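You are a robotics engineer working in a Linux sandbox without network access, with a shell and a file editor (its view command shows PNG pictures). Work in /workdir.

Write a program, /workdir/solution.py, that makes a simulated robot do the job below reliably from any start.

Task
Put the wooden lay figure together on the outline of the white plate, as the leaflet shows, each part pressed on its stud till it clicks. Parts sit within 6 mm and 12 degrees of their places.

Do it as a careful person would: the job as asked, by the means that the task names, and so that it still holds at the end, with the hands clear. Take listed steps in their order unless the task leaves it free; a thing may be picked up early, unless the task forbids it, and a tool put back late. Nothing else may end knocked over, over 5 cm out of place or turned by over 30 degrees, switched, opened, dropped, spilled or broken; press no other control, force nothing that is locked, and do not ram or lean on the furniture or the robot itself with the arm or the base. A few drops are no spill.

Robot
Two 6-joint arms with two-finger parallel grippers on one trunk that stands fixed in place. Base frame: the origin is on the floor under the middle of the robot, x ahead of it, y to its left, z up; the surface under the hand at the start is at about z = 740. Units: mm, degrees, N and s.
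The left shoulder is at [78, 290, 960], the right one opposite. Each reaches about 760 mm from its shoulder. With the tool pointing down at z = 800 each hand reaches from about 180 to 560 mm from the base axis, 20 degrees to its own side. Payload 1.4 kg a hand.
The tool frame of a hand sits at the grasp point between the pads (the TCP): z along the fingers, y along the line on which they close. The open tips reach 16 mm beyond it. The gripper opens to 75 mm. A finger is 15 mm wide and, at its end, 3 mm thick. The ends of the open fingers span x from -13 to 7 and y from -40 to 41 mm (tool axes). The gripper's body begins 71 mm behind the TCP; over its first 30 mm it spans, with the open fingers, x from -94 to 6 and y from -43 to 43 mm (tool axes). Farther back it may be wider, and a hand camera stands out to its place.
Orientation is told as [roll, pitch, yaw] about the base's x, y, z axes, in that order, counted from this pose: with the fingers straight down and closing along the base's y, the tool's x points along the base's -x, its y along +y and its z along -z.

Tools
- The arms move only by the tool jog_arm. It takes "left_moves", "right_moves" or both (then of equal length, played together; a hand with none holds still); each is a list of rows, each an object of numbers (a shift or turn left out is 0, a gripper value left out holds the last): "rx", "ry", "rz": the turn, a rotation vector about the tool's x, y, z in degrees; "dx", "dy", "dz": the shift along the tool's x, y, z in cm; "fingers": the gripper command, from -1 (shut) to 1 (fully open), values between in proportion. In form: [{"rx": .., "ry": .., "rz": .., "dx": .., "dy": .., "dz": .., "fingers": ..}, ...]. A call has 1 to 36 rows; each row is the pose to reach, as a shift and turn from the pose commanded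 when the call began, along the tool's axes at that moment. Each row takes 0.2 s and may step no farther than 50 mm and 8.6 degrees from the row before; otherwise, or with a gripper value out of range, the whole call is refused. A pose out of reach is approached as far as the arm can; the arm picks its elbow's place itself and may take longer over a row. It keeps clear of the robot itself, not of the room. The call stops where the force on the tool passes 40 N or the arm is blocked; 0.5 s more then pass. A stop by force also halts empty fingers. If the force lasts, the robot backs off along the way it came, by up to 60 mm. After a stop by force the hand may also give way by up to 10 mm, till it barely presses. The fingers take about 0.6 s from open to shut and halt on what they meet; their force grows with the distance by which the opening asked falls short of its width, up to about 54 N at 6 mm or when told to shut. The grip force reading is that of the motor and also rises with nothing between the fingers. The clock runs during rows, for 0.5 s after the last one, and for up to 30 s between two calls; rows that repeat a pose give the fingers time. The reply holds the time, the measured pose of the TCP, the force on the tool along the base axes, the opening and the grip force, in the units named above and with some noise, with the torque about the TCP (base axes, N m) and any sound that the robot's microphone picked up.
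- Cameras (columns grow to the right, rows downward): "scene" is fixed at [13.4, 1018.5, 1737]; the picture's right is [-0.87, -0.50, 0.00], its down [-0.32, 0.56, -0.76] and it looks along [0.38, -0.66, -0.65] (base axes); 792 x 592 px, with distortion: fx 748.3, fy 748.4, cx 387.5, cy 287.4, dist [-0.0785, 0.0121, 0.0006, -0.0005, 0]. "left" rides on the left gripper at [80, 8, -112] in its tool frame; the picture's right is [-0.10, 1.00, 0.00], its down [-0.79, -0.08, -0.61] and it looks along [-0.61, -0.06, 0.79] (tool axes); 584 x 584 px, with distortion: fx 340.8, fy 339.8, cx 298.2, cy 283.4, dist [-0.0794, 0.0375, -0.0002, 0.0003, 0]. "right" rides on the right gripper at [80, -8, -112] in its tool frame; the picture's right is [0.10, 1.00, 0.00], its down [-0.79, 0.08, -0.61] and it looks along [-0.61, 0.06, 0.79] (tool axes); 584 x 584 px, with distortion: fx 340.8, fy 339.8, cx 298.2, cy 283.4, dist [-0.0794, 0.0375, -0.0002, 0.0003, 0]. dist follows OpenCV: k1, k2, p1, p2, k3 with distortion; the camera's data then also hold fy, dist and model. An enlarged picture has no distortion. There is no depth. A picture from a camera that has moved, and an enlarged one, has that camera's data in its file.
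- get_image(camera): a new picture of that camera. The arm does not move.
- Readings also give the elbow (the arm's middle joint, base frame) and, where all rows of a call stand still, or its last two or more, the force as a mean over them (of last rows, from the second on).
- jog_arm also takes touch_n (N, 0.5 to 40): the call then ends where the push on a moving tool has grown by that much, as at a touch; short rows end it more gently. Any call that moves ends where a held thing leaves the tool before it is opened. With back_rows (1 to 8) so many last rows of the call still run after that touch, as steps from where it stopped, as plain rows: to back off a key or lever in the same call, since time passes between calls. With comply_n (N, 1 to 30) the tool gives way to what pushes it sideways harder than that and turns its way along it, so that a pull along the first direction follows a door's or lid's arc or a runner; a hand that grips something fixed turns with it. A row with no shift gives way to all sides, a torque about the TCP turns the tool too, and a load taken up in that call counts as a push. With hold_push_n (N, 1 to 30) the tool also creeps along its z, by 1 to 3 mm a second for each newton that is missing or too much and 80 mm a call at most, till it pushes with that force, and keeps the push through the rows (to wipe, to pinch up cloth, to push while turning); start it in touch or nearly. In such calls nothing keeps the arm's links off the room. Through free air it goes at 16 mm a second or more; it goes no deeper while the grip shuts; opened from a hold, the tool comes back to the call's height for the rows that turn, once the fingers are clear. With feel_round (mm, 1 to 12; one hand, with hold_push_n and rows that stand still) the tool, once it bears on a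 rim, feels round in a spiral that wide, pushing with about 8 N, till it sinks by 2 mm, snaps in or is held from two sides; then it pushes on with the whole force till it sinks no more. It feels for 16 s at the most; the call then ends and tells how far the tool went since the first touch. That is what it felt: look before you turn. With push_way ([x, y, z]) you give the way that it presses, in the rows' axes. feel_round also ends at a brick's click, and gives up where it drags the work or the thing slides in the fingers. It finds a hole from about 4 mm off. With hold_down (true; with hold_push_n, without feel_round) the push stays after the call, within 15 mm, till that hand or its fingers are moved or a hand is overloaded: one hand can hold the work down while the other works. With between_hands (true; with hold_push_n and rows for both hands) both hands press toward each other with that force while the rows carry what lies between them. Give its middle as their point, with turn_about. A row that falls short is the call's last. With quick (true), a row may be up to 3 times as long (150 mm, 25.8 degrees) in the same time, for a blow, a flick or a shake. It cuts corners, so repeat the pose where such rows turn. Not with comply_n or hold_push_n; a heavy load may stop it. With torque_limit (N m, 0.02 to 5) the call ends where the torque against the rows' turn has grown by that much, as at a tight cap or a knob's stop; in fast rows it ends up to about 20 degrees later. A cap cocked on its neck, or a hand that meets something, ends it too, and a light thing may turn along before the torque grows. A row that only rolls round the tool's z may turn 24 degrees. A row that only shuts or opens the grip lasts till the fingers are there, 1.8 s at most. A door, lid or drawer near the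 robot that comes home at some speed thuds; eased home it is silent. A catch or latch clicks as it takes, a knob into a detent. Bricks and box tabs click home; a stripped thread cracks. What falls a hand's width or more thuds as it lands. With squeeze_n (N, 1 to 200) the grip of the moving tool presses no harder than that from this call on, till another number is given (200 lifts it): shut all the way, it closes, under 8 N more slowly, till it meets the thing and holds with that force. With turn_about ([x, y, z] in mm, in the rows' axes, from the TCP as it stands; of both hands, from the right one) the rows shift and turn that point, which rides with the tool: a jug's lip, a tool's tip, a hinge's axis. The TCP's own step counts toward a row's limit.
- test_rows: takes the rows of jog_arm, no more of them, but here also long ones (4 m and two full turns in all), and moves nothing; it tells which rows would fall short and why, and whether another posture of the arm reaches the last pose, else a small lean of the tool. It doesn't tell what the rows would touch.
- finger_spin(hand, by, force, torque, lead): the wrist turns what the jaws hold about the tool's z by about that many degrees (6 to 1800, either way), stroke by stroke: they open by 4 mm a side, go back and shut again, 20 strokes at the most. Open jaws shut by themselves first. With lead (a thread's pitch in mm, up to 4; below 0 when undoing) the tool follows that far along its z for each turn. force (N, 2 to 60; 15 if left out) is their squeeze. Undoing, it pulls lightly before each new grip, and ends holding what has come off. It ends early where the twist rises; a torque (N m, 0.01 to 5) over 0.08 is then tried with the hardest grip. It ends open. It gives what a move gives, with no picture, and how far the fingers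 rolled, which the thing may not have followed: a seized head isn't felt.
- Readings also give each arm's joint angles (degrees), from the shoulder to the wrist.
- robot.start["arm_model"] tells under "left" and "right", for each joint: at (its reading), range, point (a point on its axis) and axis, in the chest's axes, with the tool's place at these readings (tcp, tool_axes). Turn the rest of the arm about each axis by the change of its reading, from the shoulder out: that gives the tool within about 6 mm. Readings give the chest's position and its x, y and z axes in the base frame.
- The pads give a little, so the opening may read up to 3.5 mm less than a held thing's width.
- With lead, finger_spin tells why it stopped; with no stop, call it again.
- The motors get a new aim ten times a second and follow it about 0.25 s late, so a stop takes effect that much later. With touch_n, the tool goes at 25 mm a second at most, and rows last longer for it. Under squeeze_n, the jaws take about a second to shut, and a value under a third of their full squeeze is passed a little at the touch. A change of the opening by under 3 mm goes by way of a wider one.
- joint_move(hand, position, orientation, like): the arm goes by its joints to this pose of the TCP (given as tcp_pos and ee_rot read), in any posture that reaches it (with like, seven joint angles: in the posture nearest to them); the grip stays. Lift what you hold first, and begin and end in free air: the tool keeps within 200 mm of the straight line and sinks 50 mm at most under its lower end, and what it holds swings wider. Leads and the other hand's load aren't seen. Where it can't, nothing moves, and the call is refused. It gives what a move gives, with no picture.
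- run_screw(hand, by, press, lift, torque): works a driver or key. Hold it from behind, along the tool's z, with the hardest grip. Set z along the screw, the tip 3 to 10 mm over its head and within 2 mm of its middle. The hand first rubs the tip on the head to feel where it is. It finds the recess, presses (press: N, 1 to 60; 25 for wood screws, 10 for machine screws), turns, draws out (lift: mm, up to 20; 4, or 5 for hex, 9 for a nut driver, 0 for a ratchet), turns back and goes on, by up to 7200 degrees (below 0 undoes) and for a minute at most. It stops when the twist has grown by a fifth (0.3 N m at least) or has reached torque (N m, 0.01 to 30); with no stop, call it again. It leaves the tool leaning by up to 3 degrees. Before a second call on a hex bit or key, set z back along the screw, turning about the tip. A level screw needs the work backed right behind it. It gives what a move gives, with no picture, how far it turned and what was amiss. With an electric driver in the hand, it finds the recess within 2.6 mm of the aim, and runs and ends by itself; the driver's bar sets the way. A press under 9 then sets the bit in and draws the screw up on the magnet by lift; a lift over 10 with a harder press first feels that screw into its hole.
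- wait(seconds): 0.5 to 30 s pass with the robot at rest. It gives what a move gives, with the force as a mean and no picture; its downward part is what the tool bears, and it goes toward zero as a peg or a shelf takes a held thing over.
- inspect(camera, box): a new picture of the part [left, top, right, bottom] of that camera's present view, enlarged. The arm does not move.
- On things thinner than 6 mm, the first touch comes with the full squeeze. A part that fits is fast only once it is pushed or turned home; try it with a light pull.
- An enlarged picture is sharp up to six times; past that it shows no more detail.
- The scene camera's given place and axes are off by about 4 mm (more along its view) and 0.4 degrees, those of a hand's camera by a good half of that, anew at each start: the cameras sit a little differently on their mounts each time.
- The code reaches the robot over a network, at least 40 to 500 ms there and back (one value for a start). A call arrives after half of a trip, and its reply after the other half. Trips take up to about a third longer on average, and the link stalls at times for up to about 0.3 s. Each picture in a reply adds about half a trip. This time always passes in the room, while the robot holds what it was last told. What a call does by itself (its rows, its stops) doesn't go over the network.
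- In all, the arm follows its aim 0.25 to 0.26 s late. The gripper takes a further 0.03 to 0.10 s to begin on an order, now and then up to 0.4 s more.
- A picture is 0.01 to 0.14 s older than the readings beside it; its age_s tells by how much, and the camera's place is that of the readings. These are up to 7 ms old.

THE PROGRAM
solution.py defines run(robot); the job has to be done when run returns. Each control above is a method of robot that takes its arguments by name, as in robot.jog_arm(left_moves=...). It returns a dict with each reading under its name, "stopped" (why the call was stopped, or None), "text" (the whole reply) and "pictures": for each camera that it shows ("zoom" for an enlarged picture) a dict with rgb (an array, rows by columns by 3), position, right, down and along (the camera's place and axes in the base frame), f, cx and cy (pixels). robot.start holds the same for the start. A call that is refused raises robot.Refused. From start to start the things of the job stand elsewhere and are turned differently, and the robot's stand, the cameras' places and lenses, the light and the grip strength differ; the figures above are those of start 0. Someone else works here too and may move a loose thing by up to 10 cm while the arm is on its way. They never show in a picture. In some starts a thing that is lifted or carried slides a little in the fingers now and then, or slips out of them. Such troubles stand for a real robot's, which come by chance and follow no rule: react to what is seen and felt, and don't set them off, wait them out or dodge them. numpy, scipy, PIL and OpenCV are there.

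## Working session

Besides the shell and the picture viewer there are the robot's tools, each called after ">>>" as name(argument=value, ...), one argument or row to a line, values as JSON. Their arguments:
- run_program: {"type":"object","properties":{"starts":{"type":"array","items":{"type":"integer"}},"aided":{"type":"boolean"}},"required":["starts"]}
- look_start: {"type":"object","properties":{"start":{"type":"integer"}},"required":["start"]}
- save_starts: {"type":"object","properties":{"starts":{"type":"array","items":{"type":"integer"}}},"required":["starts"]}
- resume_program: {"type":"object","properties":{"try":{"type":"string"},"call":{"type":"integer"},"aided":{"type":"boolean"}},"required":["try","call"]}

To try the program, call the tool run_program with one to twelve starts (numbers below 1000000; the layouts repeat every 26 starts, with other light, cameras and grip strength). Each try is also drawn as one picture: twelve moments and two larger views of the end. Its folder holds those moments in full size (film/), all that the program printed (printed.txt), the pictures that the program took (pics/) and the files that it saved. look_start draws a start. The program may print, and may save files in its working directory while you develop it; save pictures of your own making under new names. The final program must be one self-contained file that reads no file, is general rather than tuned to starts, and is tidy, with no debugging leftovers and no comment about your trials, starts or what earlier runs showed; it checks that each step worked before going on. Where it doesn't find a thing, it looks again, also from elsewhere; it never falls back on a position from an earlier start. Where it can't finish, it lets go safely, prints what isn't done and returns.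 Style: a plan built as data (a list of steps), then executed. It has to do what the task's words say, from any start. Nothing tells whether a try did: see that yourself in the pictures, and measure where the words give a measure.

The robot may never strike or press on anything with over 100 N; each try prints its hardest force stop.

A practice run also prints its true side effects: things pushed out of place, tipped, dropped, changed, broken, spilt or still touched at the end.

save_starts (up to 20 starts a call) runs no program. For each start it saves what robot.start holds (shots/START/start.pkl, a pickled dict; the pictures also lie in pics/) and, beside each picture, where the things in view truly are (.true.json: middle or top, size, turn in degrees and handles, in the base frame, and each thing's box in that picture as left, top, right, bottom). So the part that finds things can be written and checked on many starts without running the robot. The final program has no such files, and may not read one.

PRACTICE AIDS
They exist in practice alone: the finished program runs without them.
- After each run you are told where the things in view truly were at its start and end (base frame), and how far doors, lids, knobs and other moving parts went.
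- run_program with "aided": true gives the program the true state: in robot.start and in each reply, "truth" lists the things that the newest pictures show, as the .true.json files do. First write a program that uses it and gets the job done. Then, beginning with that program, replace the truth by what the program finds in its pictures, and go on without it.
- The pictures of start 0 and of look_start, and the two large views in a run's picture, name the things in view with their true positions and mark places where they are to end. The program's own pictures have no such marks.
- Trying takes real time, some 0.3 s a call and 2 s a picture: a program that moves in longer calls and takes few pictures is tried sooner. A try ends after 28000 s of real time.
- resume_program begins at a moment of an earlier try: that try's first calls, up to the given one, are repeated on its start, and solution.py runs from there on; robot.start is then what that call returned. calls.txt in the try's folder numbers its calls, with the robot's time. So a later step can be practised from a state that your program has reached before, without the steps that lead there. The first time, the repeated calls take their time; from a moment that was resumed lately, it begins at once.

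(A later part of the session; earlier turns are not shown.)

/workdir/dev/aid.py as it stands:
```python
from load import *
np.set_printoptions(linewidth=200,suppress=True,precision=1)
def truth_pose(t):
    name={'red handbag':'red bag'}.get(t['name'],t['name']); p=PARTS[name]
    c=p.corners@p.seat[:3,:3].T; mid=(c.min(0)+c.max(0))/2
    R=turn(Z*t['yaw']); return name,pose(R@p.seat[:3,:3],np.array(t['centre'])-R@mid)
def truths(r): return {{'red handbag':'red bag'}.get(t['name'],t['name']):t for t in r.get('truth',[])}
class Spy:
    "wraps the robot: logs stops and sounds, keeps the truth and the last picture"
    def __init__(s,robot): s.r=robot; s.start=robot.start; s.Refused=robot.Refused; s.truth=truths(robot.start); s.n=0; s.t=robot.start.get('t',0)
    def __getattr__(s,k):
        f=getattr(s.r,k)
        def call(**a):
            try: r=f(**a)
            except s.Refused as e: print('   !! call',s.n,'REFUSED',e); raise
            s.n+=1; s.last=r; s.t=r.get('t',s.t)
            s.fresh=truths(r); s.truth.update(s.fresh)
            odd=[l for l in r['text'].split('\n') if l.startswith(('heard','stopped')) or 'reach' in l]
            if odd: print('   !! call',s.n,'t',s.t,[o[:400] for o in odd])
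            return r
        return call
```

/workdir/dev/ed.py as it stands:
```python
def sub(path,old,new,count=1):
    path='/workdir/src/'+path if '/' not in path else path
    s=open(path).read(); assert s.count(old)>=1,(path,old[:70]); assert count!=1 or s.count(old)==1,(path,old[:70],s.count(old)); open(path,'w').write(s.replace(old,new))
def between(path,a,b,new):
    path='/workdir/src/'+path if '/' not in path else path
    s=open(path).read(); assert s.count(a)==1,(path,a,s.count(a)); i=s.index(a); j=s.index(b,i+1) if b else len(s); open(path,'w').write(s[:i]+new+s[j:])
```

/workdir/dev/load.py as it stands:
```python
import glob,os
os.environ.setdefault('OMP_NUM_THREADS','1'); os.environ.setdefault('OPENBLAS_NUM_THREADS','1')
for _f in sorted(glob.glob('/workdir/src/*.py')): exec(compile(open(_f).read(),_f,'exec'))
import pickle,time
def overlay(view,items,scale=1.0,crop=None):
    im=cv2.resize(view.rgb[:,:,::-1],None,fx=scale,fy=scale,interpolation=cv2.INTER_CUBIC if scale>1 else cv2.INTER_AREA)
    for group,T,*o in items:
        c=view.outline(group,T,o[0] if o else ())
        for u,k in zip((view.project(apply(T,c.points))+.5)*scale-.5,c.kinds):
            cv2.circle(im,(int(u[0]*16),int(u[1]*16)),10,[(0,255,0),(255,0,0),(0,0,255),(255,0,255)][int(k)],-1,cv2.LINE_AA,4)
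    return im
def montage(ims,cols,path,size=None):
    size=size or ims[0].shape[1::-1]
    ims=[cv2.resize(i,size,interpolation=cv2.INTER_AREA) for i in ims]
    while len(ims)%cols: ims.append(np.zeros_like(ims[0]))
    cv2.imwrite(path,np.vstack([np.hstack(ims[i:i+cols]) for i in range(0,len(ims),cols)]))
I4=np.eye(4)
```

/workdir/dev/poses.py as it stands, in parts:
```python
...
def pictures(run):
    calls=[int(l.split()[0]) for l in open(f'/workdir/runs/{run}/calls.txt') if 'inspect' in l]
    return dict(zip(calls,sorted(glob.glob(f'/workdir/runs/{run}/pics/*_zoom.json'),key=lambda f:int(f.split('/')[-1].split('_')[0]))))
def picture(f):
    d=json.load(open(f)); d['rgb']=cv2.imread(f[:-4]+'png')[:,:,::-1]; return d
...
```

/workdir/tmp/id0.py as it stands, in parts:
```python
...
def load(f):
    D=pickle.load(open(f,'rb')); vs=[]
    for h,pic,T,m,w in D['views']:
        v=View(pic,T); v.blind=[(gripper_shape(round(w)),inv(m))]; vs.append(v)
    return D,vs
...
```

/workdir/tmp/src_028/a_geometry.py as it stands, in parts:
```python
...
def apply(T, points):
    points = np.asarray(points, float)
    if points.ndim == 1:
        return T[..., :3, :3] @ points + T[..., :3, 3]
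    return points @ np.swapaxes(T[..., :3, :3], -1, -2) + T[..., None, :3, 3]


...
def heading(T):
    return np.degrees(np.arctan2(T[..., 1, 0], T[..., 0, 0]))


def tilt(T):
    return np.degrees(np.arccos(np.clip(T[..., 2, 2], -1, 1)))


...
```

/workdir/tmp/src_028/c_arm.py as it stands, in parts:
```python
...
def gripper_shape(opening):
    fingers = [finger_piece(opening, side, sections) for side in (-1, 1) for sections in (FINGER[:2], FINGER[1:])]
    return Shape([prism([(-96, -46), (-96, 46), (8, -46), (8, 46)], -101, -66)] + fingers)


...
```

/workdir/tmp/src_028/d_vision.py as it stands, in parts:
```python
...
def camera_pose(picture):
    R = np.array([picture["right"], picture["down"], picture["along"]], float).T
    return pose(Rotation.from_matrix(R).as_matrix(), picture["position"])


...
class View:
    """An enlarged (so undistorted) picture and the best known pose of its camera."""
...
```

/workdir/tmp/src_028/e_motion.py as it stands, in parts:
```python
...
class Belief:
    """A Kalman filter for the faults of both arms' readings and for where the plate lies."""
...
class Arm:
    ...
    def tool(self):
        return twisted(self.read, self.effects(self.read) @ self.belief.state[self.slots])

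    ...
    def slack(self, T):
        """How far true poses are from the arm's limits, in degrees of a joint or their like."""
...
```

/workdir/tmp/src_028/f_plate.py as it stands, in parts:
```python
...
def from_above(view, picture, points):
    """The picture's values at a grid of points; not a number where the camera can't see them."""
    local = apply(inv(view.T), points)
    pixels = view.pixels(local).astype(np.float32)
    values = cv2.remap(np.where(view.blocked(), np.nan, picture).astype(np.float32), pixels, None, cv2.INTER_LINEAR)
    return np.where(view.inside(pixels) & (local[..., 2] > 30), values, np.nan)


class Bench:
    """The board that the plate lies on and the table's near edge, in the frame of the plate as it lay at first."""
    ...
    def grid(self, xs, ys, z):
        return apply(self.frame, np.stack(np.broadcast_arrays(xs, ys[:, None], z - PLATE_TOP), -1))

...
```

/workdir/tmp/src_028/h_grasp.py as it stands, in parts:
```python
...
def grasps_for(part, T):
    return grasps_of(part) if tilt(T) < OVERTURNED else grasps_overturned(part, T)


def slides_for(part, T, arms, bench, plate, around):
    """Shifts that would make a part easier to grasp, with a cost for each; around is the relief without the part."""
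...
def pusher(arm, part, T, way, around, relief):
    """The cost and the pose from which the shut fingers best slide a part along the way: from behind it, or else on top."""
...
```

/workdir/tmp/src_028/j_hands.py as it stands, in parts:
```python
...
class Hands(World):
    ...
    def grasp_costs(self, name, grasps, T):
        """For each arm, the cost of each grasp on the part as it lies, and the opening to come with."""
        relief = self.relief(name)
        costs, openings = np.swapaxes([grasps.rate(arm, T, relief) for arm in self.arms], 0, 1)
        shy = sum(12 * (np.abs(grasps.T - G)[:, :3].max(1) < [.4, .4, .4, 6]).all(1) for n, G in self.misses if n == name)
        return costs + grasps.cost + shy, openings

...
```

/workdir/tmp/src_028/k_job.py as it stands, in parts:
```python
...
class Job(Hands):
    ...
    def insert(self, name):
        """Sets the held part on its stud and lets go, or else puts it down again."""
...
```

View /workdir/runs/028_start18/film.png

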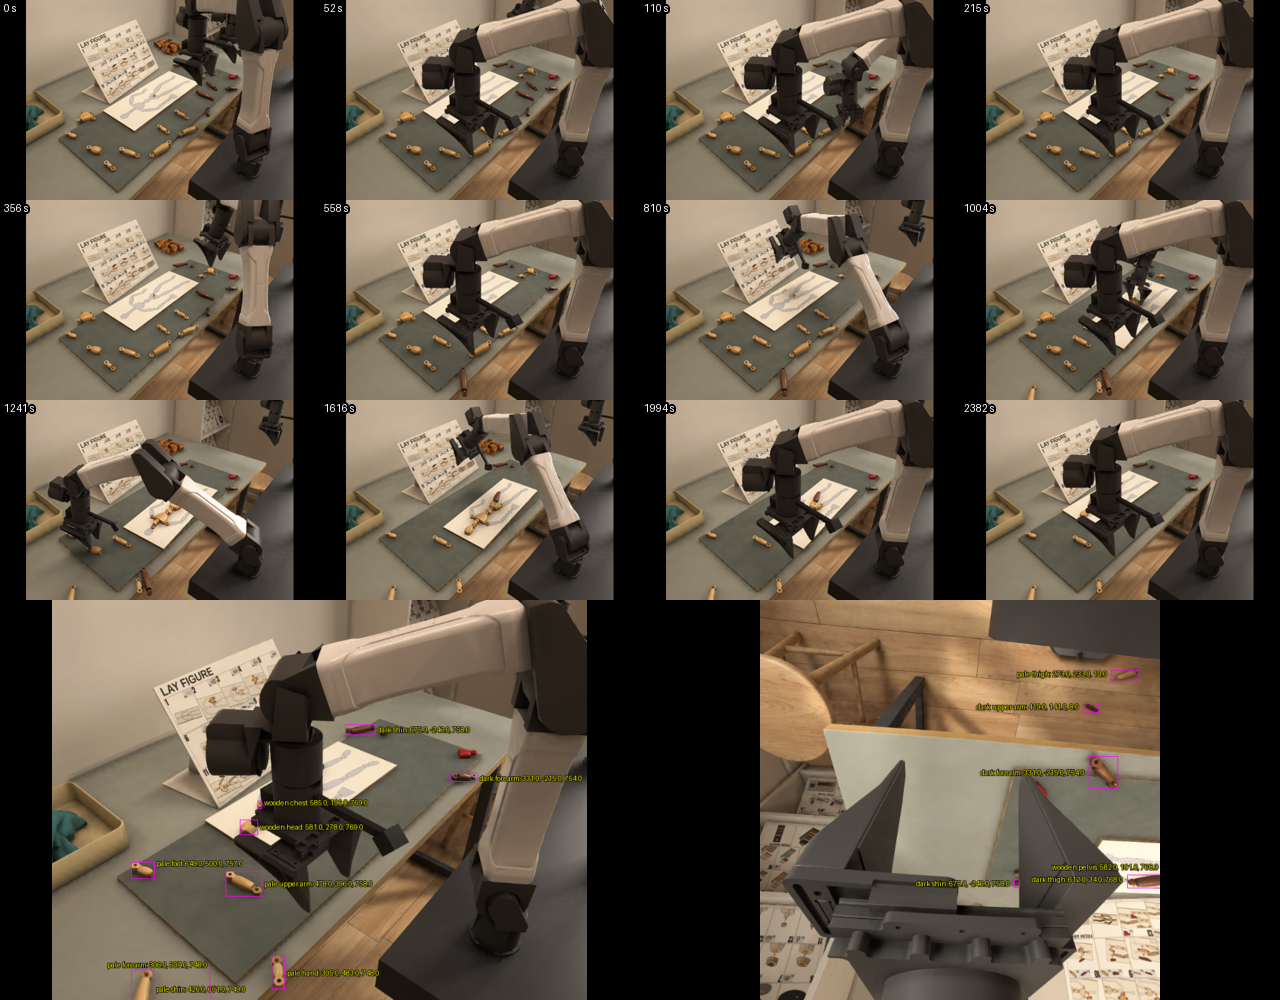

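```bash
cd /workdir; cat src/g_sight.py; python - <<'E'
import sys; sys.path.insert(0,'dev')
from aid import *
for d in sorted(glob.glob('runs/02[5-8]_start*')):
    f=sorted(glob.glob(d+'/ck/*.pkl'))
    if not f: continue
    st=pickle.load(open(f[0],'rb'))[0]; b=st['bench']; print(d,b['frame'][:2,3].round(),round(heading(b['frame']),1),b['low'],b['high'],b.get('edge'))
E
```

```text
# ------------------------------------------------------------------------------------------ finding the parts

WARM = .13  # wood and the bag are warmer in colour than table, board and plate by more than this
UPRIGHT = [(0, 0)]
ASKEW = [(28, 0), (-28, 0), (0, 20), (0, -20), (90, 0), (-90, 0), (140, 0), (-140, 0), (180, 0)]  # roll and pitch


def unexplained(view, bench, plate, known, split=False):
    """The middles of warm patches of a part's size that none of the known things accounts for."""
    xs, ys = np.arange(bench.low[0] - 260, bench.high[0] + 260, 1.5), np.arange(bench.edge - 15, bench.high[1] + 130, 1.5)
    grid = bench.grid(xs, ys, BOARD_TOP + 6)
    taken = bench.clutter(view, plate) | view.painted([p for shape, T in known for p in shape.pieces(T, 3)])
    warmth = from_above(view, np.where(taken, np.nan, view.warmth()), grid)
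    if np.isnan(warmth).all():
        return []
    warm = (warmth - np.nanpercentile(warmth, 40) > WARM).astype(np.uint8)
    warm = cv2.morphologyEx(cv2.morphologyEx(warm, cv2.MORPH_CLOSE, disc(2)), cv2.MORPH_OPEN, disc(1))
    warm = cv2.morphologyEx(warm | cv2.morphologyEx(warm, cv2.MORPH_CLOSE, disc(7)) & np.isnan(warmth), cv2.MORPH_OPEN, disc(2))
    if split:
        bulk = cv2.dilate(cv2.morphologyEx(warm, cv2.MORPH_OPEN, disc(12)), disc(2))
        warm = cv2.morphologyEx(warm & ~bulk, cv2.MORPH_OPEN, disc(3))
    count, labels, stats, middles = cv2.connectedComponentsWithStats(warm)
    return [grid[int(middles[i, 1]), int(middles[i, 0])] for i in range(1, count)
            if 110 < stats[i, 4] * 1.5 ** 2 < 7500 and stats[i, 2:4].max() * 1.5 < 190]


class Patch:
    """A warm patch in an enlarged picture, at about a pixel to the mm, and the parts that it could be."""

    def __init__(self, view, spot, bench, plate, known, least, crowded):
        """least: how warm a pixel of it is; crowded: whether other things may have merged with the part."""
        self.view, self.bench, self.plate, self.known = view, bench, plate, known
        self.scale = apply(inv(view.T), spot)[2] / view.f
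        vague = bench.clutter(view, plate) | view.blocked() | view.painted([p for s, T in known for p in s.pieces(T, 1)])
        chroma = self.shrunk(-np.diff(view.tone, axis=2))
        self.vague = self.shrunk(vague.astype(np.float32)) > .3
        if not self.vague.all():
            chroma -= np.percentile(chroma[~self.vague], 35, axis=0)
        warm = (chroma @ WARMTH > least) & ~self.vague
        warm = cv2.morphologyEx(warm.astype(np.uint8), cv2.MORPH_CLOSE, disc(2))
        warm = cv2.morphologyEx(warm, cv2.MORPH_OPEN, disc(2))
        bridged = warm | (cv2.morphologyEx(warm, cv2.MORPH_CLOSE, disc(8)) & self.vague)
        count, labels = cv2.connectedComponents(bridged)
        rows, columns = np.nonzero(warm)
        away = norm(np.c_[columns, rows] - view.project(spot) * self.scale, axis=1)
        self.area = 0
        if (away < 30).any():
            votes = np.bincount(labels[rows, columns], np.exp(-away / 8), count)
            self.own = (labels == votes.argmax()) & (away.min() < 30) & (bridged > 0)
            self.own &= norm(np.stack(np.indices(warm.shape)[::-1], -1) - view.project(spot) * self.scale, axis=-1) < 75
            self.area = self.own.sum()
            self.image = np.where(self.own, 1, np.where(self.vague, .35, 0)).astype(np.float32)
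            self.points = view.on_level(np.argwhere(self.own)[:, ::-1] / self.scale, spot[2])
            red, yellow = np.median(chroma[self.own & (warm > 0)], axis=0)
            hue = np.degrees(np.arctan2(yellow, red))
            self.colours = [c for c, fits in (("red", red > .55), ("dark", hue < 46 and red < .7), ("pale", hue > 38)) if fits]
            self.crowded = crowded or self.area > 3500
            self.spot = spot if self.crowded else self.points.mean(0)

    def shrunk(self, picture):
        return cv2.resize(picture, None, fx=self.scale, fy=self.scale, interpolation=cv2.INTER_AREA)

    def match(self, part, T, slide):
        """How well the part's silhouette fits the patch, and its pose where it fits best."""
        pixels = [self.view.project(p) * self.scale for p in part.pieces(T)]
        low, high = np.vstack(pixels).min(0).astype(int) - 6, np.vstack(pixels).max(0).astype(int) + 7
        inside = np.zeros((high - low)[::-1], np.uint8)
        for piece in pixels:
            cv2.fillConvexPoly(inside, cv2.convexHull(((piece - low - .5) * 8).astype(np.int32)), 1, shift=3)
        around = cv2.dilate(inside, disc(4)) - inside
        stencil = inside * (1 / inside.sum() + .5 / max(self.area, inside.sum())) - around / around.sum()
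        window = cv2.warpAffine(self.image, np.c_[np.eye(2), slide - low], tuple(high - low + 2 * slide), borderValue=.35)
        _, score, _, at = cv2.minMaxLoc(cv2.matchTemplate(window, stencil.astype(np.float32), cv2.TM_CCORR))
        middle = apply(T, part.middle)
        aim = self.view.on_level(self.view.project(middle) + (np.array(at) - slide) / self.scale, middle[2])
        return score / 1.5, shifted(T, aim - middle)

    def placed(self, part, R, middle):
        """The part at rest in this attitude, where the line of sight to that middle puts it."""
        T = pose(R, middle - R @ part.middle)
        for _ in range(2):
            height = apply(self.bench.rested(part, T, self.plate), part.middle)[2]
            T = pose(R, self.view.on_level(self.view.project(middle), height) - R @ part.middle)
        return T

    def guesses(self, parts, attitudes):
        spreads, axes = np.linalg.eigh(np.cov(self.points[:, :2].T))
        axis, length = np.degrees(np.arctan2(axes[1, 1], axes[0, 1])), np.ptp(self.points[:, :2] @ axes[:, 1])
        slim = spreads[1] > 2.6 * spreads[0] and not self.crowded
        angles = axis + (np.add.outer([0, 180], [-12, 0, 12]).ravel() if slim else np.arange(0, 360, 20))
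        found = []
        for part in parts:
            if length < 1.5 * part.radius - 22:
                continue
            for roll, pitch in attitudes:
                R = turn(pitch * Y) @ turn(roll * X)
                middle = apply(self.placed(part, R, self.spot), part.middle)
                poses = pose(turn(np.outer(angles, Z)) @ R)
                tries = [self.match(part, shifted(T, middle - apply(T, part.middle)), 34 if self.crowded else 14) for T in poses]
                for k in np.argsort([-score for score, _ in tries])[:2]:
                    found.append((tries[k][0], part, tries[k][1], (roll, pitch) == (0, 0)))
        return sorted(found, key=lambda f: -f[0])

    def refined(self, part, T, upright):
        middle = apply(T, part.middle)
        _, T = max((self.match(part, turned_about(middle, turn(a * Z)) @ T, 4) for a in (-8, -4, 0, 4, 8)), key=lambda m: m[0])
        T = self.placed(part, T[:3, :3], apply(T, part.middle))
        flat = upright and self.bench.flat_under(apply(T, part.corners), self.plate, 2)
        fit = self.view.fit([(part, HERE)], T, (1, 1, 10, 6, 6, 2) if flat else (14, 14, 14, 6, 6, 3),
                            (16, 12, 8, 6, 4, 4, 3, 2, 2), others=self.known)
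        fit.score = (fit.share + self.match(part, fit.T, 0)[0]) / 2
        return fit

    def recognise(self, names):
        """The best fit of each likely part."""
        parts = [PARTS[name] for name in names if self.area > 150 and PARTS[name].colour in self.colours]
        fits = {}
        for attitudes, most in ((UPRIGHT, 5), (ASKEW, 9)) if parts else ():
            guesses = self.guesses(parts, attitudes)
            for score, part, T, upright in guesses[:most]:
                if score > max(guesses[0][0] - .15, .4):
                    fit = self.refined(part, T, upright)
                    if part.name not in fits or fit.score > fits[part.name].score:
                        fits[part.name] = fit
            if any(fit.share > .72 and fit.score > .78 for fit in fits.values()):
                break
        return fits
runs/025_start1 [529. -93.] -89.8 [-442. -236.] [458. 104.] -280.0
runs/025_start11 [575.  -8.] -89.5 [-444. -240.] [458. 104.] -276.0
runs/025_start6 [ 624. -103.] -90.0 [-442. -238.] [460. 102.] -280.0
runs/025_start8 [527.  -4.] -89.8 [-442. -236.] [458. 104.] -278.0
runs/027_start0 [578.  96.] -90.1 [-442. -238.] [460. 102.] -278.0
runs/027_start1 [529. -93.] -89.8 [-442. -236.] [458. 104.] -280.0
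runs/027_start10 [578. -42.] -90.2 [-442. -236.] [460. 104.] -280.0
runs/027_start2 [521.  -5.] -90.1 [-442. -236.] [460. 104.] -278.0
runs/027_start3 [679.  45.] -90.0 [-442. -236.] [458. 102.] -278.0
runs/027_start4 [563. -99.] -90.0 [-440. -236.] [458. 104.] -280.0
runs/027_start5 [630.  94.] -89.9 [-442. -238.] [456. 104.] -276.0
runs/027_start6 [ 624. -103.] -90.0 [-442. -240.] [460. 104.] -280.0
runs/027_start7 [534. -11.] -89.7 [-440. -236.] [460. 102.] -278.0
runs/028_start13 [577.  -4.] -90.2 [-442. -238.] [460. 102.] -278.0
runs/028_start14 [625. -51.] -89.7 [-442. -238.] [460. 102.] -276.0
runs/028_start15 [623. -55.] -90.2 [-452. -276.] [458. 104.] -314.0
runs/028_start16 [525.   8.] -90.0 [-442. -240.] [462. 102.] -278.0
runs/028_start17 [626.  -9.] -90.1 [-442. -238.] [460. 104.] -278.0
runs/028_start18 [590. 101.] -89.7 [-442. -338.] [458. 104.] -380.0
runs/028_start19 [572.  98.] -89.7 [-440. -238.] [460. 102.] -280.0
runs/028_start20 [533.   7.] -90.4 [-442. -238.] [458. 104.] -278.0
runs/028_start21 [560. 105.] -90.3 [-442. -240.] [458. 104.] -278.0
runs/028_start22 [530. -46.] -90.3 [-442. -240.] [458. 104.] -278.0
```

```bash
cd /workdir; cat src/f_plate.py; sed -n 1,75p src/d_vision.py; cat dev/poses.py; cat dev/recs.py
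```

```text
# ------------------------------------------------------------------------------------------ finding the plate


def plate_guesses(view, count=3):
    """Likely poses of the plate: its printed figure is matched to the picture as seen from above."""
    cell, origin = 4., np.array([150., -550])
    grid = np.stack(np.meshgrid(np.arange(200), np.arange(275)), -1) * cell + origin
    pixels = view.project(np.concatenate([grid, np.full((275, 200, 1), PLATE_TOP)], -1))
    grey = cv2.remap(view.image(1.).min(2), pixels.astype(np.float32), None, cv2.INTER_LINEAR)
    white = np.percentile(grey[view.inside(pixels)], 98)
    above = np.clip((grey / white - .6) / .35, 0, 1).astype(np.float32)

    def bands(picture):
        return cv2.GaussianBlur(picture, (0, 0), 1) - .85 * cv2.GaussianBlur(picture, (0, 0), 4)

    above, guesses = cv2.copyMakeBorder(bands(above), *[70] * 4, cv2.BORDER_CONSTANT), []
    for angle in range(-180, 180, 3):
        drawing = np.zeros((141, 141), np.float32)
        for figure, shade in [(np.c_[PLATE_CORNERS, np.zeros(4)], 1.)] + [(f, .6) for f in PLATE.figures]:
            corners = (figure @ turn(Z * angle).T)[:, :2] / cell + 70
            cv2.fillPoly(drawing, [(corners * 16).astype(np.int32)], shade, shift=4)
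        _, score, _, at = cv2.minMaxLoc(cv2.matchTemplate(above, bands(drawing), cv2.TM_CCORR))
        guesses.append((score, level_pose(*(origin + cell * np.array(at)), PLATE_TOP, angle)))
    best = []
    for _, T in sorted(guesses, key=lambda g: -g[0]):
        if all(gap(T, other)[0] > 20 or gap(T, other)[1] > 8 for other in best):
            best.append(T)
    return best[:count]


def fit_plate(views, sigma):
    fits = [view.fit([(PLATE, HERE)], T, sigma, (8, 6, 4, 3, 2, 2))
            for view in views for T in plate_guesses(view)]
    return max(fits, key=lambda fit: fit.share)


def disc(radius):
    span = np.arange(-int(radius), int(radius) + 1)
    return (np.hypot(*np.meshgrid(span, span)) <= radius + .45).astype(np.uint8)


def from_above(view, picture, points):
    """The picture's values at a grid of points; not a number where the camera can't see them."""
    local = apply(inv(view.T), points)
    pixels = view.pixels(local).astype(np.float32)
    values = cv2.remap(np.where(view.blocked(), np.nan, picture).astype(np.float32), pixels, None, cv2.INTER_LINEAR)
    return np.where(view.inside(pixels) & (local[..., 2] > 30), values, np.nan)


class Bench:
    """The board that the plate lies on and the table's near edge, in the frame of the plate as it lay at first."""

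    def __init__(self, views, plate):
        self.frame = plate
        xs, ys = np.arange(-760, 760, 2.), np.arange(-480, 300, 2.)

        def step(cue, z, axis, band, allowed, rising):
            """Where the cue changes most along one axis, taken over a band of the other."""
            layers = np.array([from_above(view, cue(view), self.grid(xs, ys, z)) for view in views])
            layers, places = (layers[:, band], xs) if axis == 0 else (np.swapaxes(layers, 1, 2)[:, band], ys)
            steps = np.ma.masked_invalid(layers[..., 2:] - layers[..., :-2]).reshape(-1, len(places) - 2) * rising
            evidence = steps.clip(-.1, .1).filled(0).sum(0) / (steps.count(0) + 30)
            return places[1:-1][np.where(allowed[1:-1], evidence, -1).argmax()]

        (x0, y0), (x1, y1) = PLATE_CORNERS[0], PLATE_CORNERS[2]
        abreast = (ys > y0 - 60) & (ys < y1 - 10)
        left = step(View.shade, BOARD_TOP, 0, abreast, xs < x0 - 20, -1)
        right = step(View.shade, BOARD_TOP, 0, abreast, xs > x1 + 20, 1)
        width = (xs > left) & (xs < right)
        front = step(View.shade, TABLE_TOP, 1, width, ys < y0 - 15, -1)
        back = step(View.shade, BOARD_TOP, 1, width & ((xs < x0 - 15) | (xs > x1 + 15)), (ys > y1 - 10) & (ys < y1 + 100), 1)
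        self.low, self.high = np.array([left, front]), np.array([right, back])
        self.edge = step(View.warmth, TABLE_TOP, 1, width, ys < front - 14, -1)

    def grid(self, xs, ys, z):
        return apply(self.frame, np.stack(np.broadcast_arrays(xs, ys[:, None], z - PLATE_TOP), -1))

    def outside(self, points, plate):
        """How far the points lie outside the board, and outside the plate (below 0: inside)."""
        boxes = (self.frame, self.low, self.high), (plate, PLATE_CORNERS[0], PLATE_CORNERS[2])
        plans = [(apply(inv(T), points)[..., :2], low, high) for T, low, high in boxes]
        return [np.maximum(low - xy, xy - high).max(-1) for xy, low, high in plans]

    def level(self, points, plate):
        off_board, off_plate = self.outside(points, plate)
        return np.where(off_plate < 0, PLATE_TOP, np.where(off_board < 0, BOARD_TOP, TABLE_TOP))

    def flat_under(self, points, plate, margin):
        """Whether all the points stand over one level, clear of its edges."""
        sides = [(d.max(-1) < -margin, d.min(-1) > margin) for d in self.outside(points, plate)]
        return sides[1][0] | sides[1][1] & (sides[0][0] | sides[0][1])

    def rested(self, part, T, plate):
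        corners = apply(T, part.corners)
        return shifted(T, Z * (self.level(corners, plate) - corners[:, 2]).max())

    def clutter(self, view, plate):
        """The pixels that may be of wood without being a part: the floor and the sides of board and plate."""
        far = [[x, y, TABLE_TOP - PLATE_TOP] for x in (-1500, 1500) for y in (self.edge + 2, self.edge - 900)]
        pieces = [apply(self.frame, far)]
        for T, low, high, top in ((self.frame, self.low, self.high, -9), (plate, PLATE_CORNERS[0], PLATE_CORNERS[2], 0)):
            corners = np.array([low, [high[0], low[1]], high, [low[0], high[1]]])
            for a, b in zip(corners, np.roll(corners, -1, 0)):
                out = np.cross([*unit(b - a), 0], Z)[:2]
                if (apply(inv(T), view.T[:3, 3])[:2] - a) @ out > 0:
                    pieces.append(apply(T, prism([a - 2 * out, a + 2 * out, b - 2 * out, b + 2 * out], top - 9, top)))
        return view.painted(pieces)
# -------------------------------------------------------------------------------------- fitting to pictures


WARMTH = np.array([1, .45], np.float32)  # weights of red over green and of green over blue


def camera_pose(picture):
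    R = np.array([picture["right"], picture["down"], picture["along"]], float).T
    return pose(Rotation.from_matrix(R).as_matrix(), picture["position"])


@dataclass
class Fit:
    T: np.ndarray
    share: float  # of the contour in sight that lies on an edge of the picture
    seen: float  # length of that contour
    spread: np.ndarray  # covariance of the turn and the shift
    score: float = 0.  # takes in how well the silhouette fits as well


class View:
    """An enlarged (so undistorted) picture and the best known pose of its camera."""

    def __init__(self, picture, T=None):
        self.f, self.centre = picture["f"], np.array([picture["cx"], picture["cy"]])
        self.rgb = np.ascontiguousarray(picture["rgb"])
        self.size = np.array(self.rgb.shape[1::-1])
        self.T = camera_pose(picture) if T is None else T
        self.blind = []  # shapes and poses, in the camera's frame, that block the view
        self.tone = np.log(self.rgb.astype(np.float32) + 12)
        self.smoothed = {}

    def image(self, blur):
        if blur not in self.smoothed:
            self.smoothed[blur] = cv2.GaussianBlur(np.sqrt(self.rgb.astype(np.float32) + 4), (0, 0), blur)
        return self.smoothed[blur]

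    def pixels(self, local):
        return local[..., :2] / np.maximum(local[..., 2:], 1) * self.f + self.centre

    def project(self, points):
        return self.pixels(apply(inv(self.T), points))

    def inside(self, pixels, border=3):
        return ((pixels > border) & (pixels < self.size - 1 - border)).all(-1)

    def on_level(self, pixels, z):
        rays = np.concatenate([(pixels - self.centre) / self.f, np.ones_like(pixels[..., :1])], -1) @ self.T[:3, :3].T
        return self.T[:3, 3] + rays * (z - self.T[2, 3]) / np.minimum(rays[..., 2:], -1e-3)

    def shade(self):
        return self.tone[..., 1]

    def warmth(self):
        return -np.diff(cv2.GaussianBlur(self.tone, (0, 0), .8), axis=2) @ WARMTH

    def painted(self, pieces):
        """The pixels that convex pieces cover."""
        mask = np.zeros(self.rgb.shape[:2], np.uint8)
        for piece in pieces:
            local = apply(inv(self.T), piece)
            ahead, behind = local[local[:, 2] >= 25], local[local[:, 2] < 25]
            if len(ahead):
                cuts = ahead[:, None] + (behind - ahead[:, None]) * (25 - ahead[:, None, 2:]) / (behind - ahead[:, None])[..., 2:]
                pixels = self.pixels(np.vstack([ahead, cuts.reshape(-1, 3)]))
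                cv2.fillConvexPoly(mask, cv2.convexHull(pixels.round().astype(np.int32)), 1)
        return mask > 0

    def blocked(self):
        return self.painted([piece for shape, at in self.blind for piece in shape.pieces(self.T @ at, 2.5)])

    def outline(self, group, T, others=()):
        """What the camera sees of a group of placed shapes at the pose T, in the group's frame."""
        to_camera = inv(self.T) @ T
        eye = inv(to_camera)[:3, 3]
# read poses and joints at the pictures of a run: run hand first last
from load import *
import json,sys
np.set_printoptions(linewidth=200,suppress=True,precision=1)
def pictures(run):
    calls=[int(l.split()[0]) for l in open(f'/workdir/runs/{run}/calls.txt') if 'inspect' in l]
    return dict(zip(calls,sorted(glob.glob(f'/workdir/runs/{run}/pics/*_zoom.json'),key=lambda f:int(f.split('/')[-1].split('_')[0]))))
def picture(f):
    d=json.load(open(f)); d['rgb']=cv2.imread(f[:-4]+'png')[:,:,::-1]; return d
if __name__=='__main__':
    run,hand,a,b=sys.argv[1],sys.argv[2],int(sys.argv[3]),int(sys.argv[4])
    st=pickle.load(open('/workdir/shots/0/start.pkl','rb')); mount=inv(read_tool(st,hand))@camera_pose(st['pictures'][hand])
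    for n,f in pictures(run).items():
        if a<=n<=b:
            T=camera_pose(json.load(open(f)))@inv(mount); q,s=joints_for(hand,T); print(n,T[:3,3],'z',T[:3,2].round(2),'q',q,'stretch %.0f'%s)
from load import *
np.set_printoptions(linewidth=200,suppress=True,precision=2)
def records(run,kind=None):
    out=[]
    with open('/workdir/runs/%s/fits.pkl'%run,'rb') as f:
        while True:
            try: r=pickle.load(f)
            except EOFError: break
            r['run']=run
            if kind is None or r['tag'].startswith(kind): out.append(r)
    return out
def shape_of(n,r): return PLATE if n=='plate' else gripper_shape(round(r['width'])) if n=='gripper' else PARTS[n]
def view_of(r,k=1.):
    rgb=cv2.imdecode(r['png'],1)[:,:,::-1]
    if k<1: rgb=cv2.resize(rgb,None,fx=k,fy=k,interpolation=cv2.INTER_AREA)
    v=View(dict(f=r['f']*min(k,1),cx=(r['centre'][0]+.5)*min(k,1)-.5,cy=(r['centre'][1]+.5)*min(k,1)-.5,rgb=rgb),r['cam'])
    v.blind=[(shape_of(n,r),b) for n,b in r['blind']]; return v
def holds(run):
    out=[]; last=None
    for r in records(run):
        if r['tag'].startswith('load'):
            if last is None or last['tag']!=r['tag']: out.append([])
            out[-1].append(r); last=r
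        elif r['tag'].startswith('refit'): last=None
    return out
def local(r): return inv(r['cam'])@r['T']
```

```bash
cd /workdir; cat > dev/surv.py <<'E'
# the survey's views of a run, with the belief of its first checkpoint
from aid import *
from poses import pictures,picture
def job_at(run,k=0):
    st,i,n=pickle.load(open(sorted(glob.glob(f'/workdir/runs/{run}/ck/*.pkl'))[k],'rb')); job=Job.__new__(Job); vars(job).update(st); job.belief=Belief(); vars(job.belief).update(st['belief'])
    job.bench=Bench.__new__(Bench); vars(job.bench).update(st['bench']); job.arms=[]
    for d in st['arms']:
        a=Arm.__new__(Arm); vars(a).update(d); a.belief=job.belief; a.sounds=[]; a.belief.state[a.slots][24:]=0; job.arms.append(a)
    job.busy=None; return job
def calls(run): return {int(l.split()[0]):l for l in open(f'/workdir/runs/{run}/calls.txt') if l.split()[0].isdigit()}
def view_at(job,run,n,hand,width=75):
    p=picture(pictures(run)[n]); a=job.arms[hand=='right']; a.read=camera_pose(p)@inv(a.mount); v=View(p,a.tool@a.camera); v.blind=[(gripper_shape(width),inv(a.camera))]; return v
def survey_views(run):
    job=job_at(run); out=[]; P=pictures(run); C=calls(run)
    for n,f in P.items():
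        d=json.load(open(f)); hand='left' if 'left' in C[n] else 'right' if 'right' in C[n] else None
        if hand and n>8 and '0, 0, 584, 584' in C[n] and len(out)<6 and n-1 in P: out.append(view_at(job,run,n,hand))
    return job,out
E
head -30 runs/028_start18/calls.txt | cut -c1-150
```

```text
1 0.1 s inspect
2 2.7 s jog_arm
3 5.2 s jog_arm
4 5.4 s inspect
5 9.4 s jog_arm
6 9.6 s inspect
7 9.9 s inspect
8 11.8 s jog_arm
9 11.9 s inspect
10 14.9 s jog_arm
11 19.2 s jog_arm
12 19.4 s inspect
13 19.7 s inspect
14 21.4 s jog_arm
15 21.5 s inspect
16 25.6 s jog_arm
17 28.2 s jog_arm
18 28.4 s inspect
19 28.7 s inspect
20 30.9 s jog_arm
21 31.0 s inspect
22 31.3 s inspect
23 33.1 s jog_arm
24 33.3 s inspect
25 33.6 s inspect
26 35.5 s jog_arm
27 39.0 s jog_arm
28 39.2 s inspect
29 39.5 s inspect
30 41.7 s jog_arm
```

```bash
cd /workdir; python - <<'E'
import sys; sys.path.insert(0,'dev')
from ed import *
between('/workdir/dev/surv.py','def survey_views',None,'''def survey_views(run):
    job=job_at(run); out=[]; P=pictures(run)
    for n,f in P.items():
        d=json.load(open(f))
        if n>8 and d['f']<520 and len(out)<6 and n-1 in P and n+1 not in P and n-2 not in P and n>=18 and (out or n-3 not in P): out.append(view_at(job,run,n,'left' if len(out)<3 else 'right')); out[-1].n=n
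    return job,out
''')
from surv import *
for r in ('028_start18','028_start15'):
    print([(n,round(json.load(open(f))['f'])) for n,f in pictures(r).items() if n<45])
E
```

```text
Traceback (most recent call last):
  File "<stdin>", line 12, in <module>
NameError: name 'json' is not defined. Did you forget to import 'json'?
```

```bash
cd /workdir; sed -i 's/^from aid import \*/from aid import *\nimport json/' dev/surv.py; python - <<'E'
import sys; sys.path.insert(0,'dev')
from surv import *
for r in ('028_start18','028_start15'):
    print([(n,round(json.load(open(f))['f'])) for n,f in pictures(r).items() if n<45])
E
```

```text
[(1, 648), (4, 648), (6, 612), (7, 408), (9, 408), (12, 612), (13, 408), (15, 408), (18, 574), (19, 326), (21, 536), (22, 326), (24, 386), (25, 326), (28, 608), (29, 326), (31, 604), (32, 326), (34, 394), (35, 326), (37, 1380), (38, 1849), (40, 1402), (41, 1681), (43, 1404)]
[(1, 716), (4, 716), (6, 612), (7, 408), (9, 408), (12, 612), (13, 408), (15, 408), (18, 587), (19, 326), (21, 604), (22, 326), (24, 392), (25, 326), (28, 581), (29, 326), (31, 600), (32, 326), (34, 394), (35, 326), (37, 1428), (39, 1380), (41, 1394), (43, 1416)]
```

```bash
cd /workdir; python - <<'E'
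import sys; sys.path.insert(0,'dev')
from ed import *
between('/workdir/dev/surv.py','def survey_views',None,'''def survey_views(run):
    job=job_at(run); out=[]
    for n,f in pictures(run).items():
        if json.load(open(f))['f']<345 and len(out)<6: out.append(view_at(job,run,n,'left' if len(out)<3 else 'right'))
    return job,out
''')
from surv import *
ims=[]
for r in ('028_start18','028_start15','028_start13'):
    job,views=survey_views(r); b=job.bench
    xs, ys = np.arange(-760, 760, 2.), np.arange(-480, 300, 2.)
    col=[]
    for v in views:
        im=np.stack([from_above(v,v.rgb[...,c].astype(np.float32),b.grid(xs,ys,TABLE_TOP)) for c in (2,1,0)],-1)
        col.append(im)
    col=np.array(col); a=np.nan_to_num(np.nanmedian(col,0)).astype(np.uint8)
    ims.append(np.hstack([a,np.nan_to_num(col[0]).astype(np.uint8)])[::-1])
cv2.imwrite('tmp/m.png',np.vstack(ims))
E
```

```text
<stdin>:18: RuntimeWarning: All-NaN slice encountered
```

View /workdir/tmp/m.png

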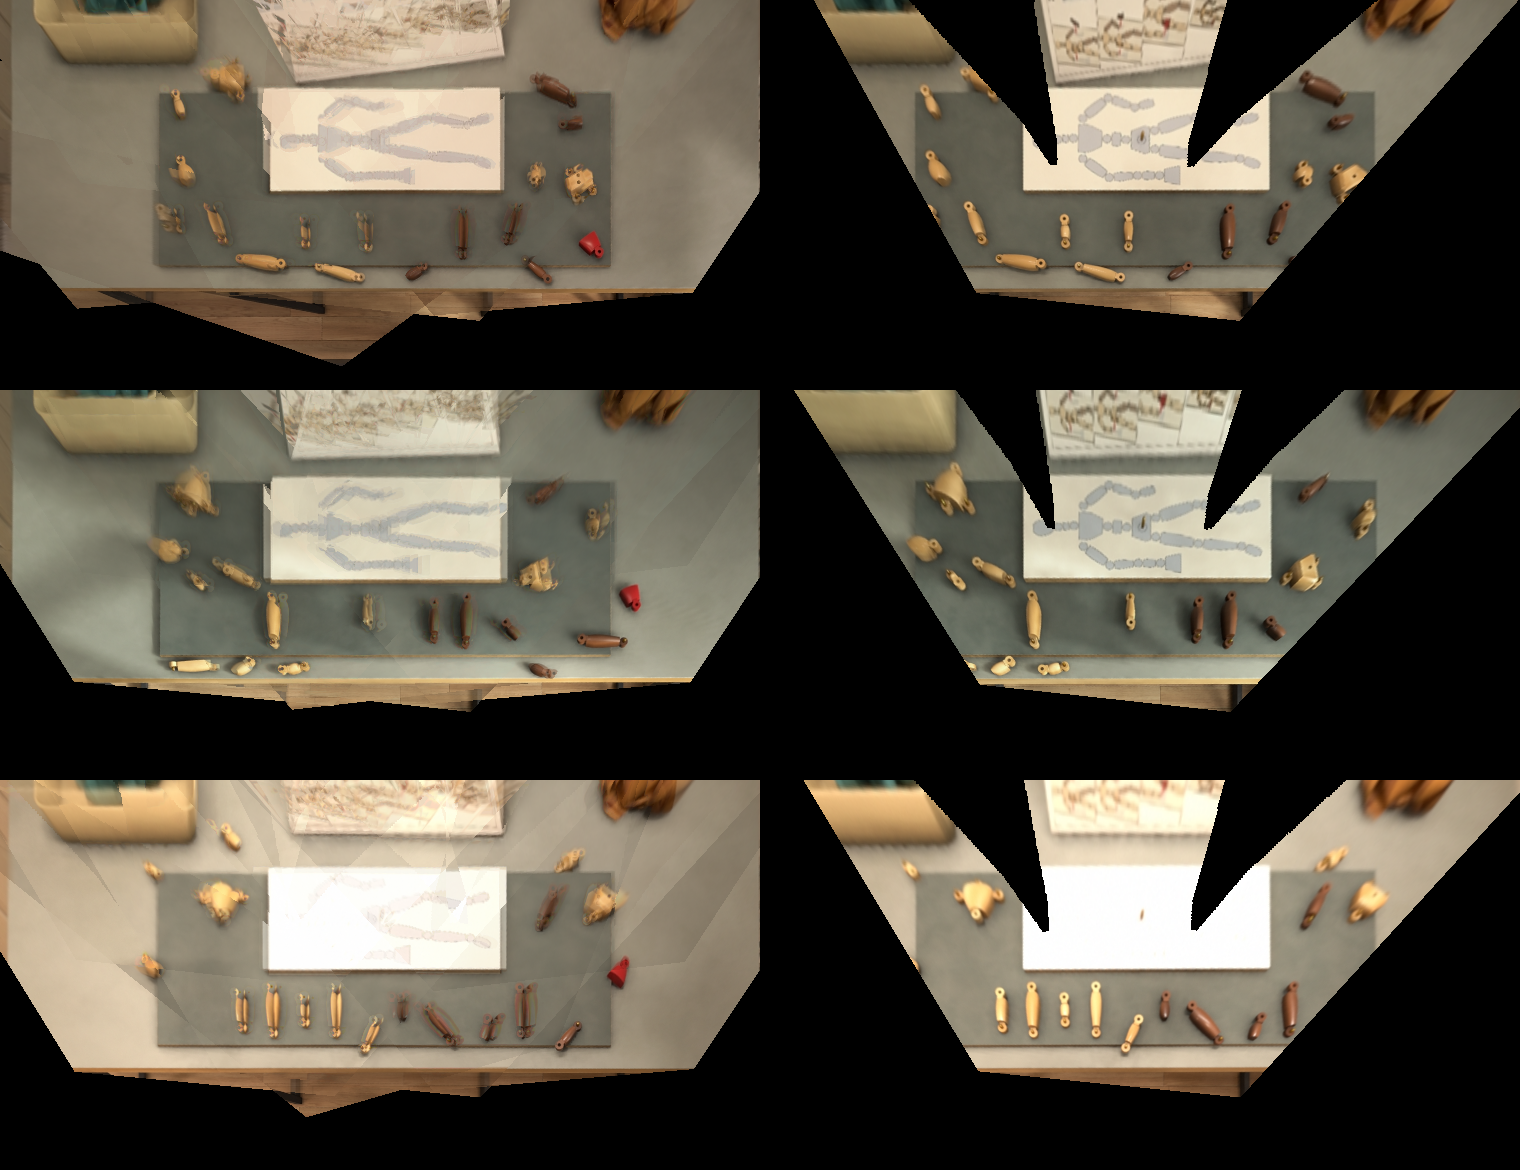

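```bash
cd /workdir; grep -n -A14 "STEP 10 " runs/028_start20/log.txt | cut -c1-220; cat > tmp/t3.py <<'E'
import sys; sys.path.insert(0,'/workdir/dev')
from surv import *
run,k,name=sys.argv[1],int(sys.argv[2]),sys.argv[3]
job=job_at(run,k); part,T=PARTS[name],job.loose[name]
print(T.round(2),apply(T,part.middle),tilt(T),heading(T)); print('now',job.grasp_costs(name,grasps_for(part,T),T)[0].min())
around,relief=job.relief(name),job.relief()
for cost,way in slides_for(part,T,job.arms,job.bench,job.plate,around)[:8]:
    for arm in job.arms[1:]:
        c,tool=pusher(arm,part,T,way,around,relief); print('%.1f'%cost,way,'%.1f'%c,'tip',apply(tool,16*Z),'z',tool[:3,2].round(2),'y',(tool[:3,1]*100).round(),'slack %.0f'%arm.slack(tool))
E
python tmp/t3.py 028_start20 9 'dark shin'; python tmp/t3.py 028_start14 3 'wooden waist'; python dev/poses.py 028_start20 right 550 566; ls runs/028_start20/film
```

```text
438:[550 1141] STEP 10 assemble ['dark shin']
439-[553 1150]    refit dark shin 0.79/373 [ 0.5 -0.4  1.   0.5  1.8 -2.3]
440-[559 1155]  SEARCH dark shin [ 687. -267.  752.]
441-[561 1157]    sight r False 1.00/45 [0. 0. 0. 0. 0. 0.]
442-[564 1160]    study [ 745. -269.  755.] [('dark shin', 0.76, 0.85, 0), ('dark upper arm', 0.53, 0.66, 0)]
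443-[564 1160]  SLID dark shin [ 757. -267.  752.] to [ 756. -267.  750.] tilt 1
444-[566 1166]    refit dark shin 0.79/373 [ 0.5 -0.6  0.9  1.1  0.9 -1.4]
445-[572 1172]  SEARCH dark shin [ 686. -267.  750.]
446-[574 1174]    sight r False 1.00/38 [0. 0. 0. 0. 0. 0.]
447-[577 1177]    study [ 747. -269.  755.] [('dark shin', 0.79, 0.86, 0), ('dark upper arm', 0.53, 0.66, 0)]
448-[577 1177]  SLID dark shin [ 756. -267.  750.] to [ 759. -268.  750.] tilt 1
449-[579 1182]    refit dark shin 0.78/362 [ 0.4 -0.7  0.7  1.  -0.2 -0.2]
450-[585 1187]  SEARCH dark shin [ 689. -268.  750.]
451-[587 1189]    sight r False 1.00/20 [0. 0. 0. 0. 0. 0.]
452-[590 1192]    study [ 747. -271.  755.] [('dark shin', 0.8, 0.87, 0), ('dark upper arm', 0.51, 0.65, 0)]
[[   0.4   -0.9    0.   739.1]
 [   0.9    0.4    0.  -303.8]
 [  -0.     0.     1.   743.3]
 [   0.     0.     0.     1. ]] [ 757.1 -267.1  752. ] 0.4035683025073822 64.01181585989896
now inf
30.6 [-70.   0.   0.] 12.8 tip [ 754.3 -267.1  760.8] z [ 0.8  0.  -0.6] y [61.  3. 79.] slack 24
33.8 [-60.6 -35.    0. ] 12.8 tip [ 754.7 -268.5  760.9] z [ 0.8  0.  -0.6] y [61.  3. 79.] slack 23
34.3 [-60.6  35.    0. ] inf tip [ 731.3 -252.2  948. ] z [ 0.  0. -1.] y [ 98. -21.   0.] slack -123
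36.6 [-35.   0.   0.] 12.8 tip [ 754.3 -267.1  760.8] z [ 0.8  0.  -0.6] y [61.  3. 79.] slack 24
40.3 [-30.3 -17.5   0. ] 12.8 tip [ 754.7 -268.5  760.9] z [ 0.8  0.  -0.6] y [61.  3. 79.] slack 23
41.4 [-20.   0.   0.] 12.8 tip [ 754.3 -267.1  760.8] z [ 0.8  0.  -0.6] y [61.  3. 79.] slack 24
41.5 [-35.  -60.6   0. ] 12.7 tip [ 748.2 -282.5  762.6] z [ 0.8  0.  -0.6] y [40. 73. 56.] slack 16
41.6 [-17.3 -10.    0. ] 12.8 tip [ 754.7 -268.5  760.9] z [ 0.8  0.  -0.6] y [61.  3. 79.] slack 23
[[  -0.3    0.8    0.6  738. ]
 [  -0.9   -0.3   -0.  -334.1]
 [   0.2   -0.5    0.8  743.9]
 [   0.     0.     0.     1. ]] [ 738.4 -351.1  755.1] 34.04567869665498 -106.29752640683577
now inf
37.4 [17.3 10.   0. ] 3.1 tip [ 719.  -362.3  755. ] z [ 0.7 -0.1 -0.7] y [71. -5. 71.] slack 27
37.5 [ 17.3 -10.    0. ] 3.1 tip [ 719. -340.  755.] z [ 0.7 -0.1 -0.7] y [71. -5. 71.] slack 29
37.7 [20.  0.  0.] 3.1 tip [ 716.  -351.1  755. ] z [ 0.7 -0.1 -0.7] y [71. -5. 71.] slack 30
37.8 [17.5 30.3  0. ] 3.5 tip [ 722.7 -378.3  755.6] z [ 0.7 -0.1 -0.7] y [ 66. -31.  68.] slack 19
38.2 [ 17.5 -30.3   0. ] 3.2 tip [ 728.7 -334.4  755.2] z [ 0.8 -0.1 -0.6] y [61. -5. 79.] slack 30
39.1 [30.3 17.5  0. ] 3.2 tip [ 721.6 -360.8  755.2] z [ 0.8 -0.1 -0.6] y [61. -5. 79.] slack 32
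39.4 [ 30.3 -17.5   0. ] 3.2 tip [ 724.2 -343.   755.7] z [ 0.8 -0.1 -0.6] y [-61.   5. -79.] slack 31
39.7 [35.  0.  0.] 3.2 tip [ 719.  -351.1  755.2] z [ 0.8 -0.1 -0.6] y [61. -5. 79.] slack 31
550 [442.3 -45.7 839. ] z [ 0.1 -0.2 -1. ] q [ 34.4  42.8  77.3  64.2 100.9 143.9] stretch 439
553 [ 731.5 -276.5  802.9] z [ 0.8  0.1 -0.6] q [-4.  67.7 61.1  0.1 80.6 80.6] stretch 473
561 [ 584.7 -281.3  936.6] z [ 0.5  0.1 -0.9] q [ 1.1 40.8 61.3 48.3 85.6 -5.4] stretch 472
562 [ 584.7 -281.3  936.6] z [ 0.5  0.1 -0.9] q [ 1.1 40.8 61.3 48.3 85.6 -5.4] stretch 472
564 [ 599.4 -219.6  957.3] z [ 0.6  0.1 -0.8] q [ 8.5 41.9 56.2 47.9 90.   0.2] stretch 481
566 [ 727.9 -280.6  791.6] z [ 0.7  0.1 -0.7] q [-3.9 70.8 52.2 12.6 82.3 80.3] stretch 487
00_0s.png
01_45s.png
02_80s.png
03_139s.png
04_218s.png
05_349s.png
06_488s.png
07_670s.png
08_828s.png
09_1020s.png
10_1195s.png
11_1452s.png
```

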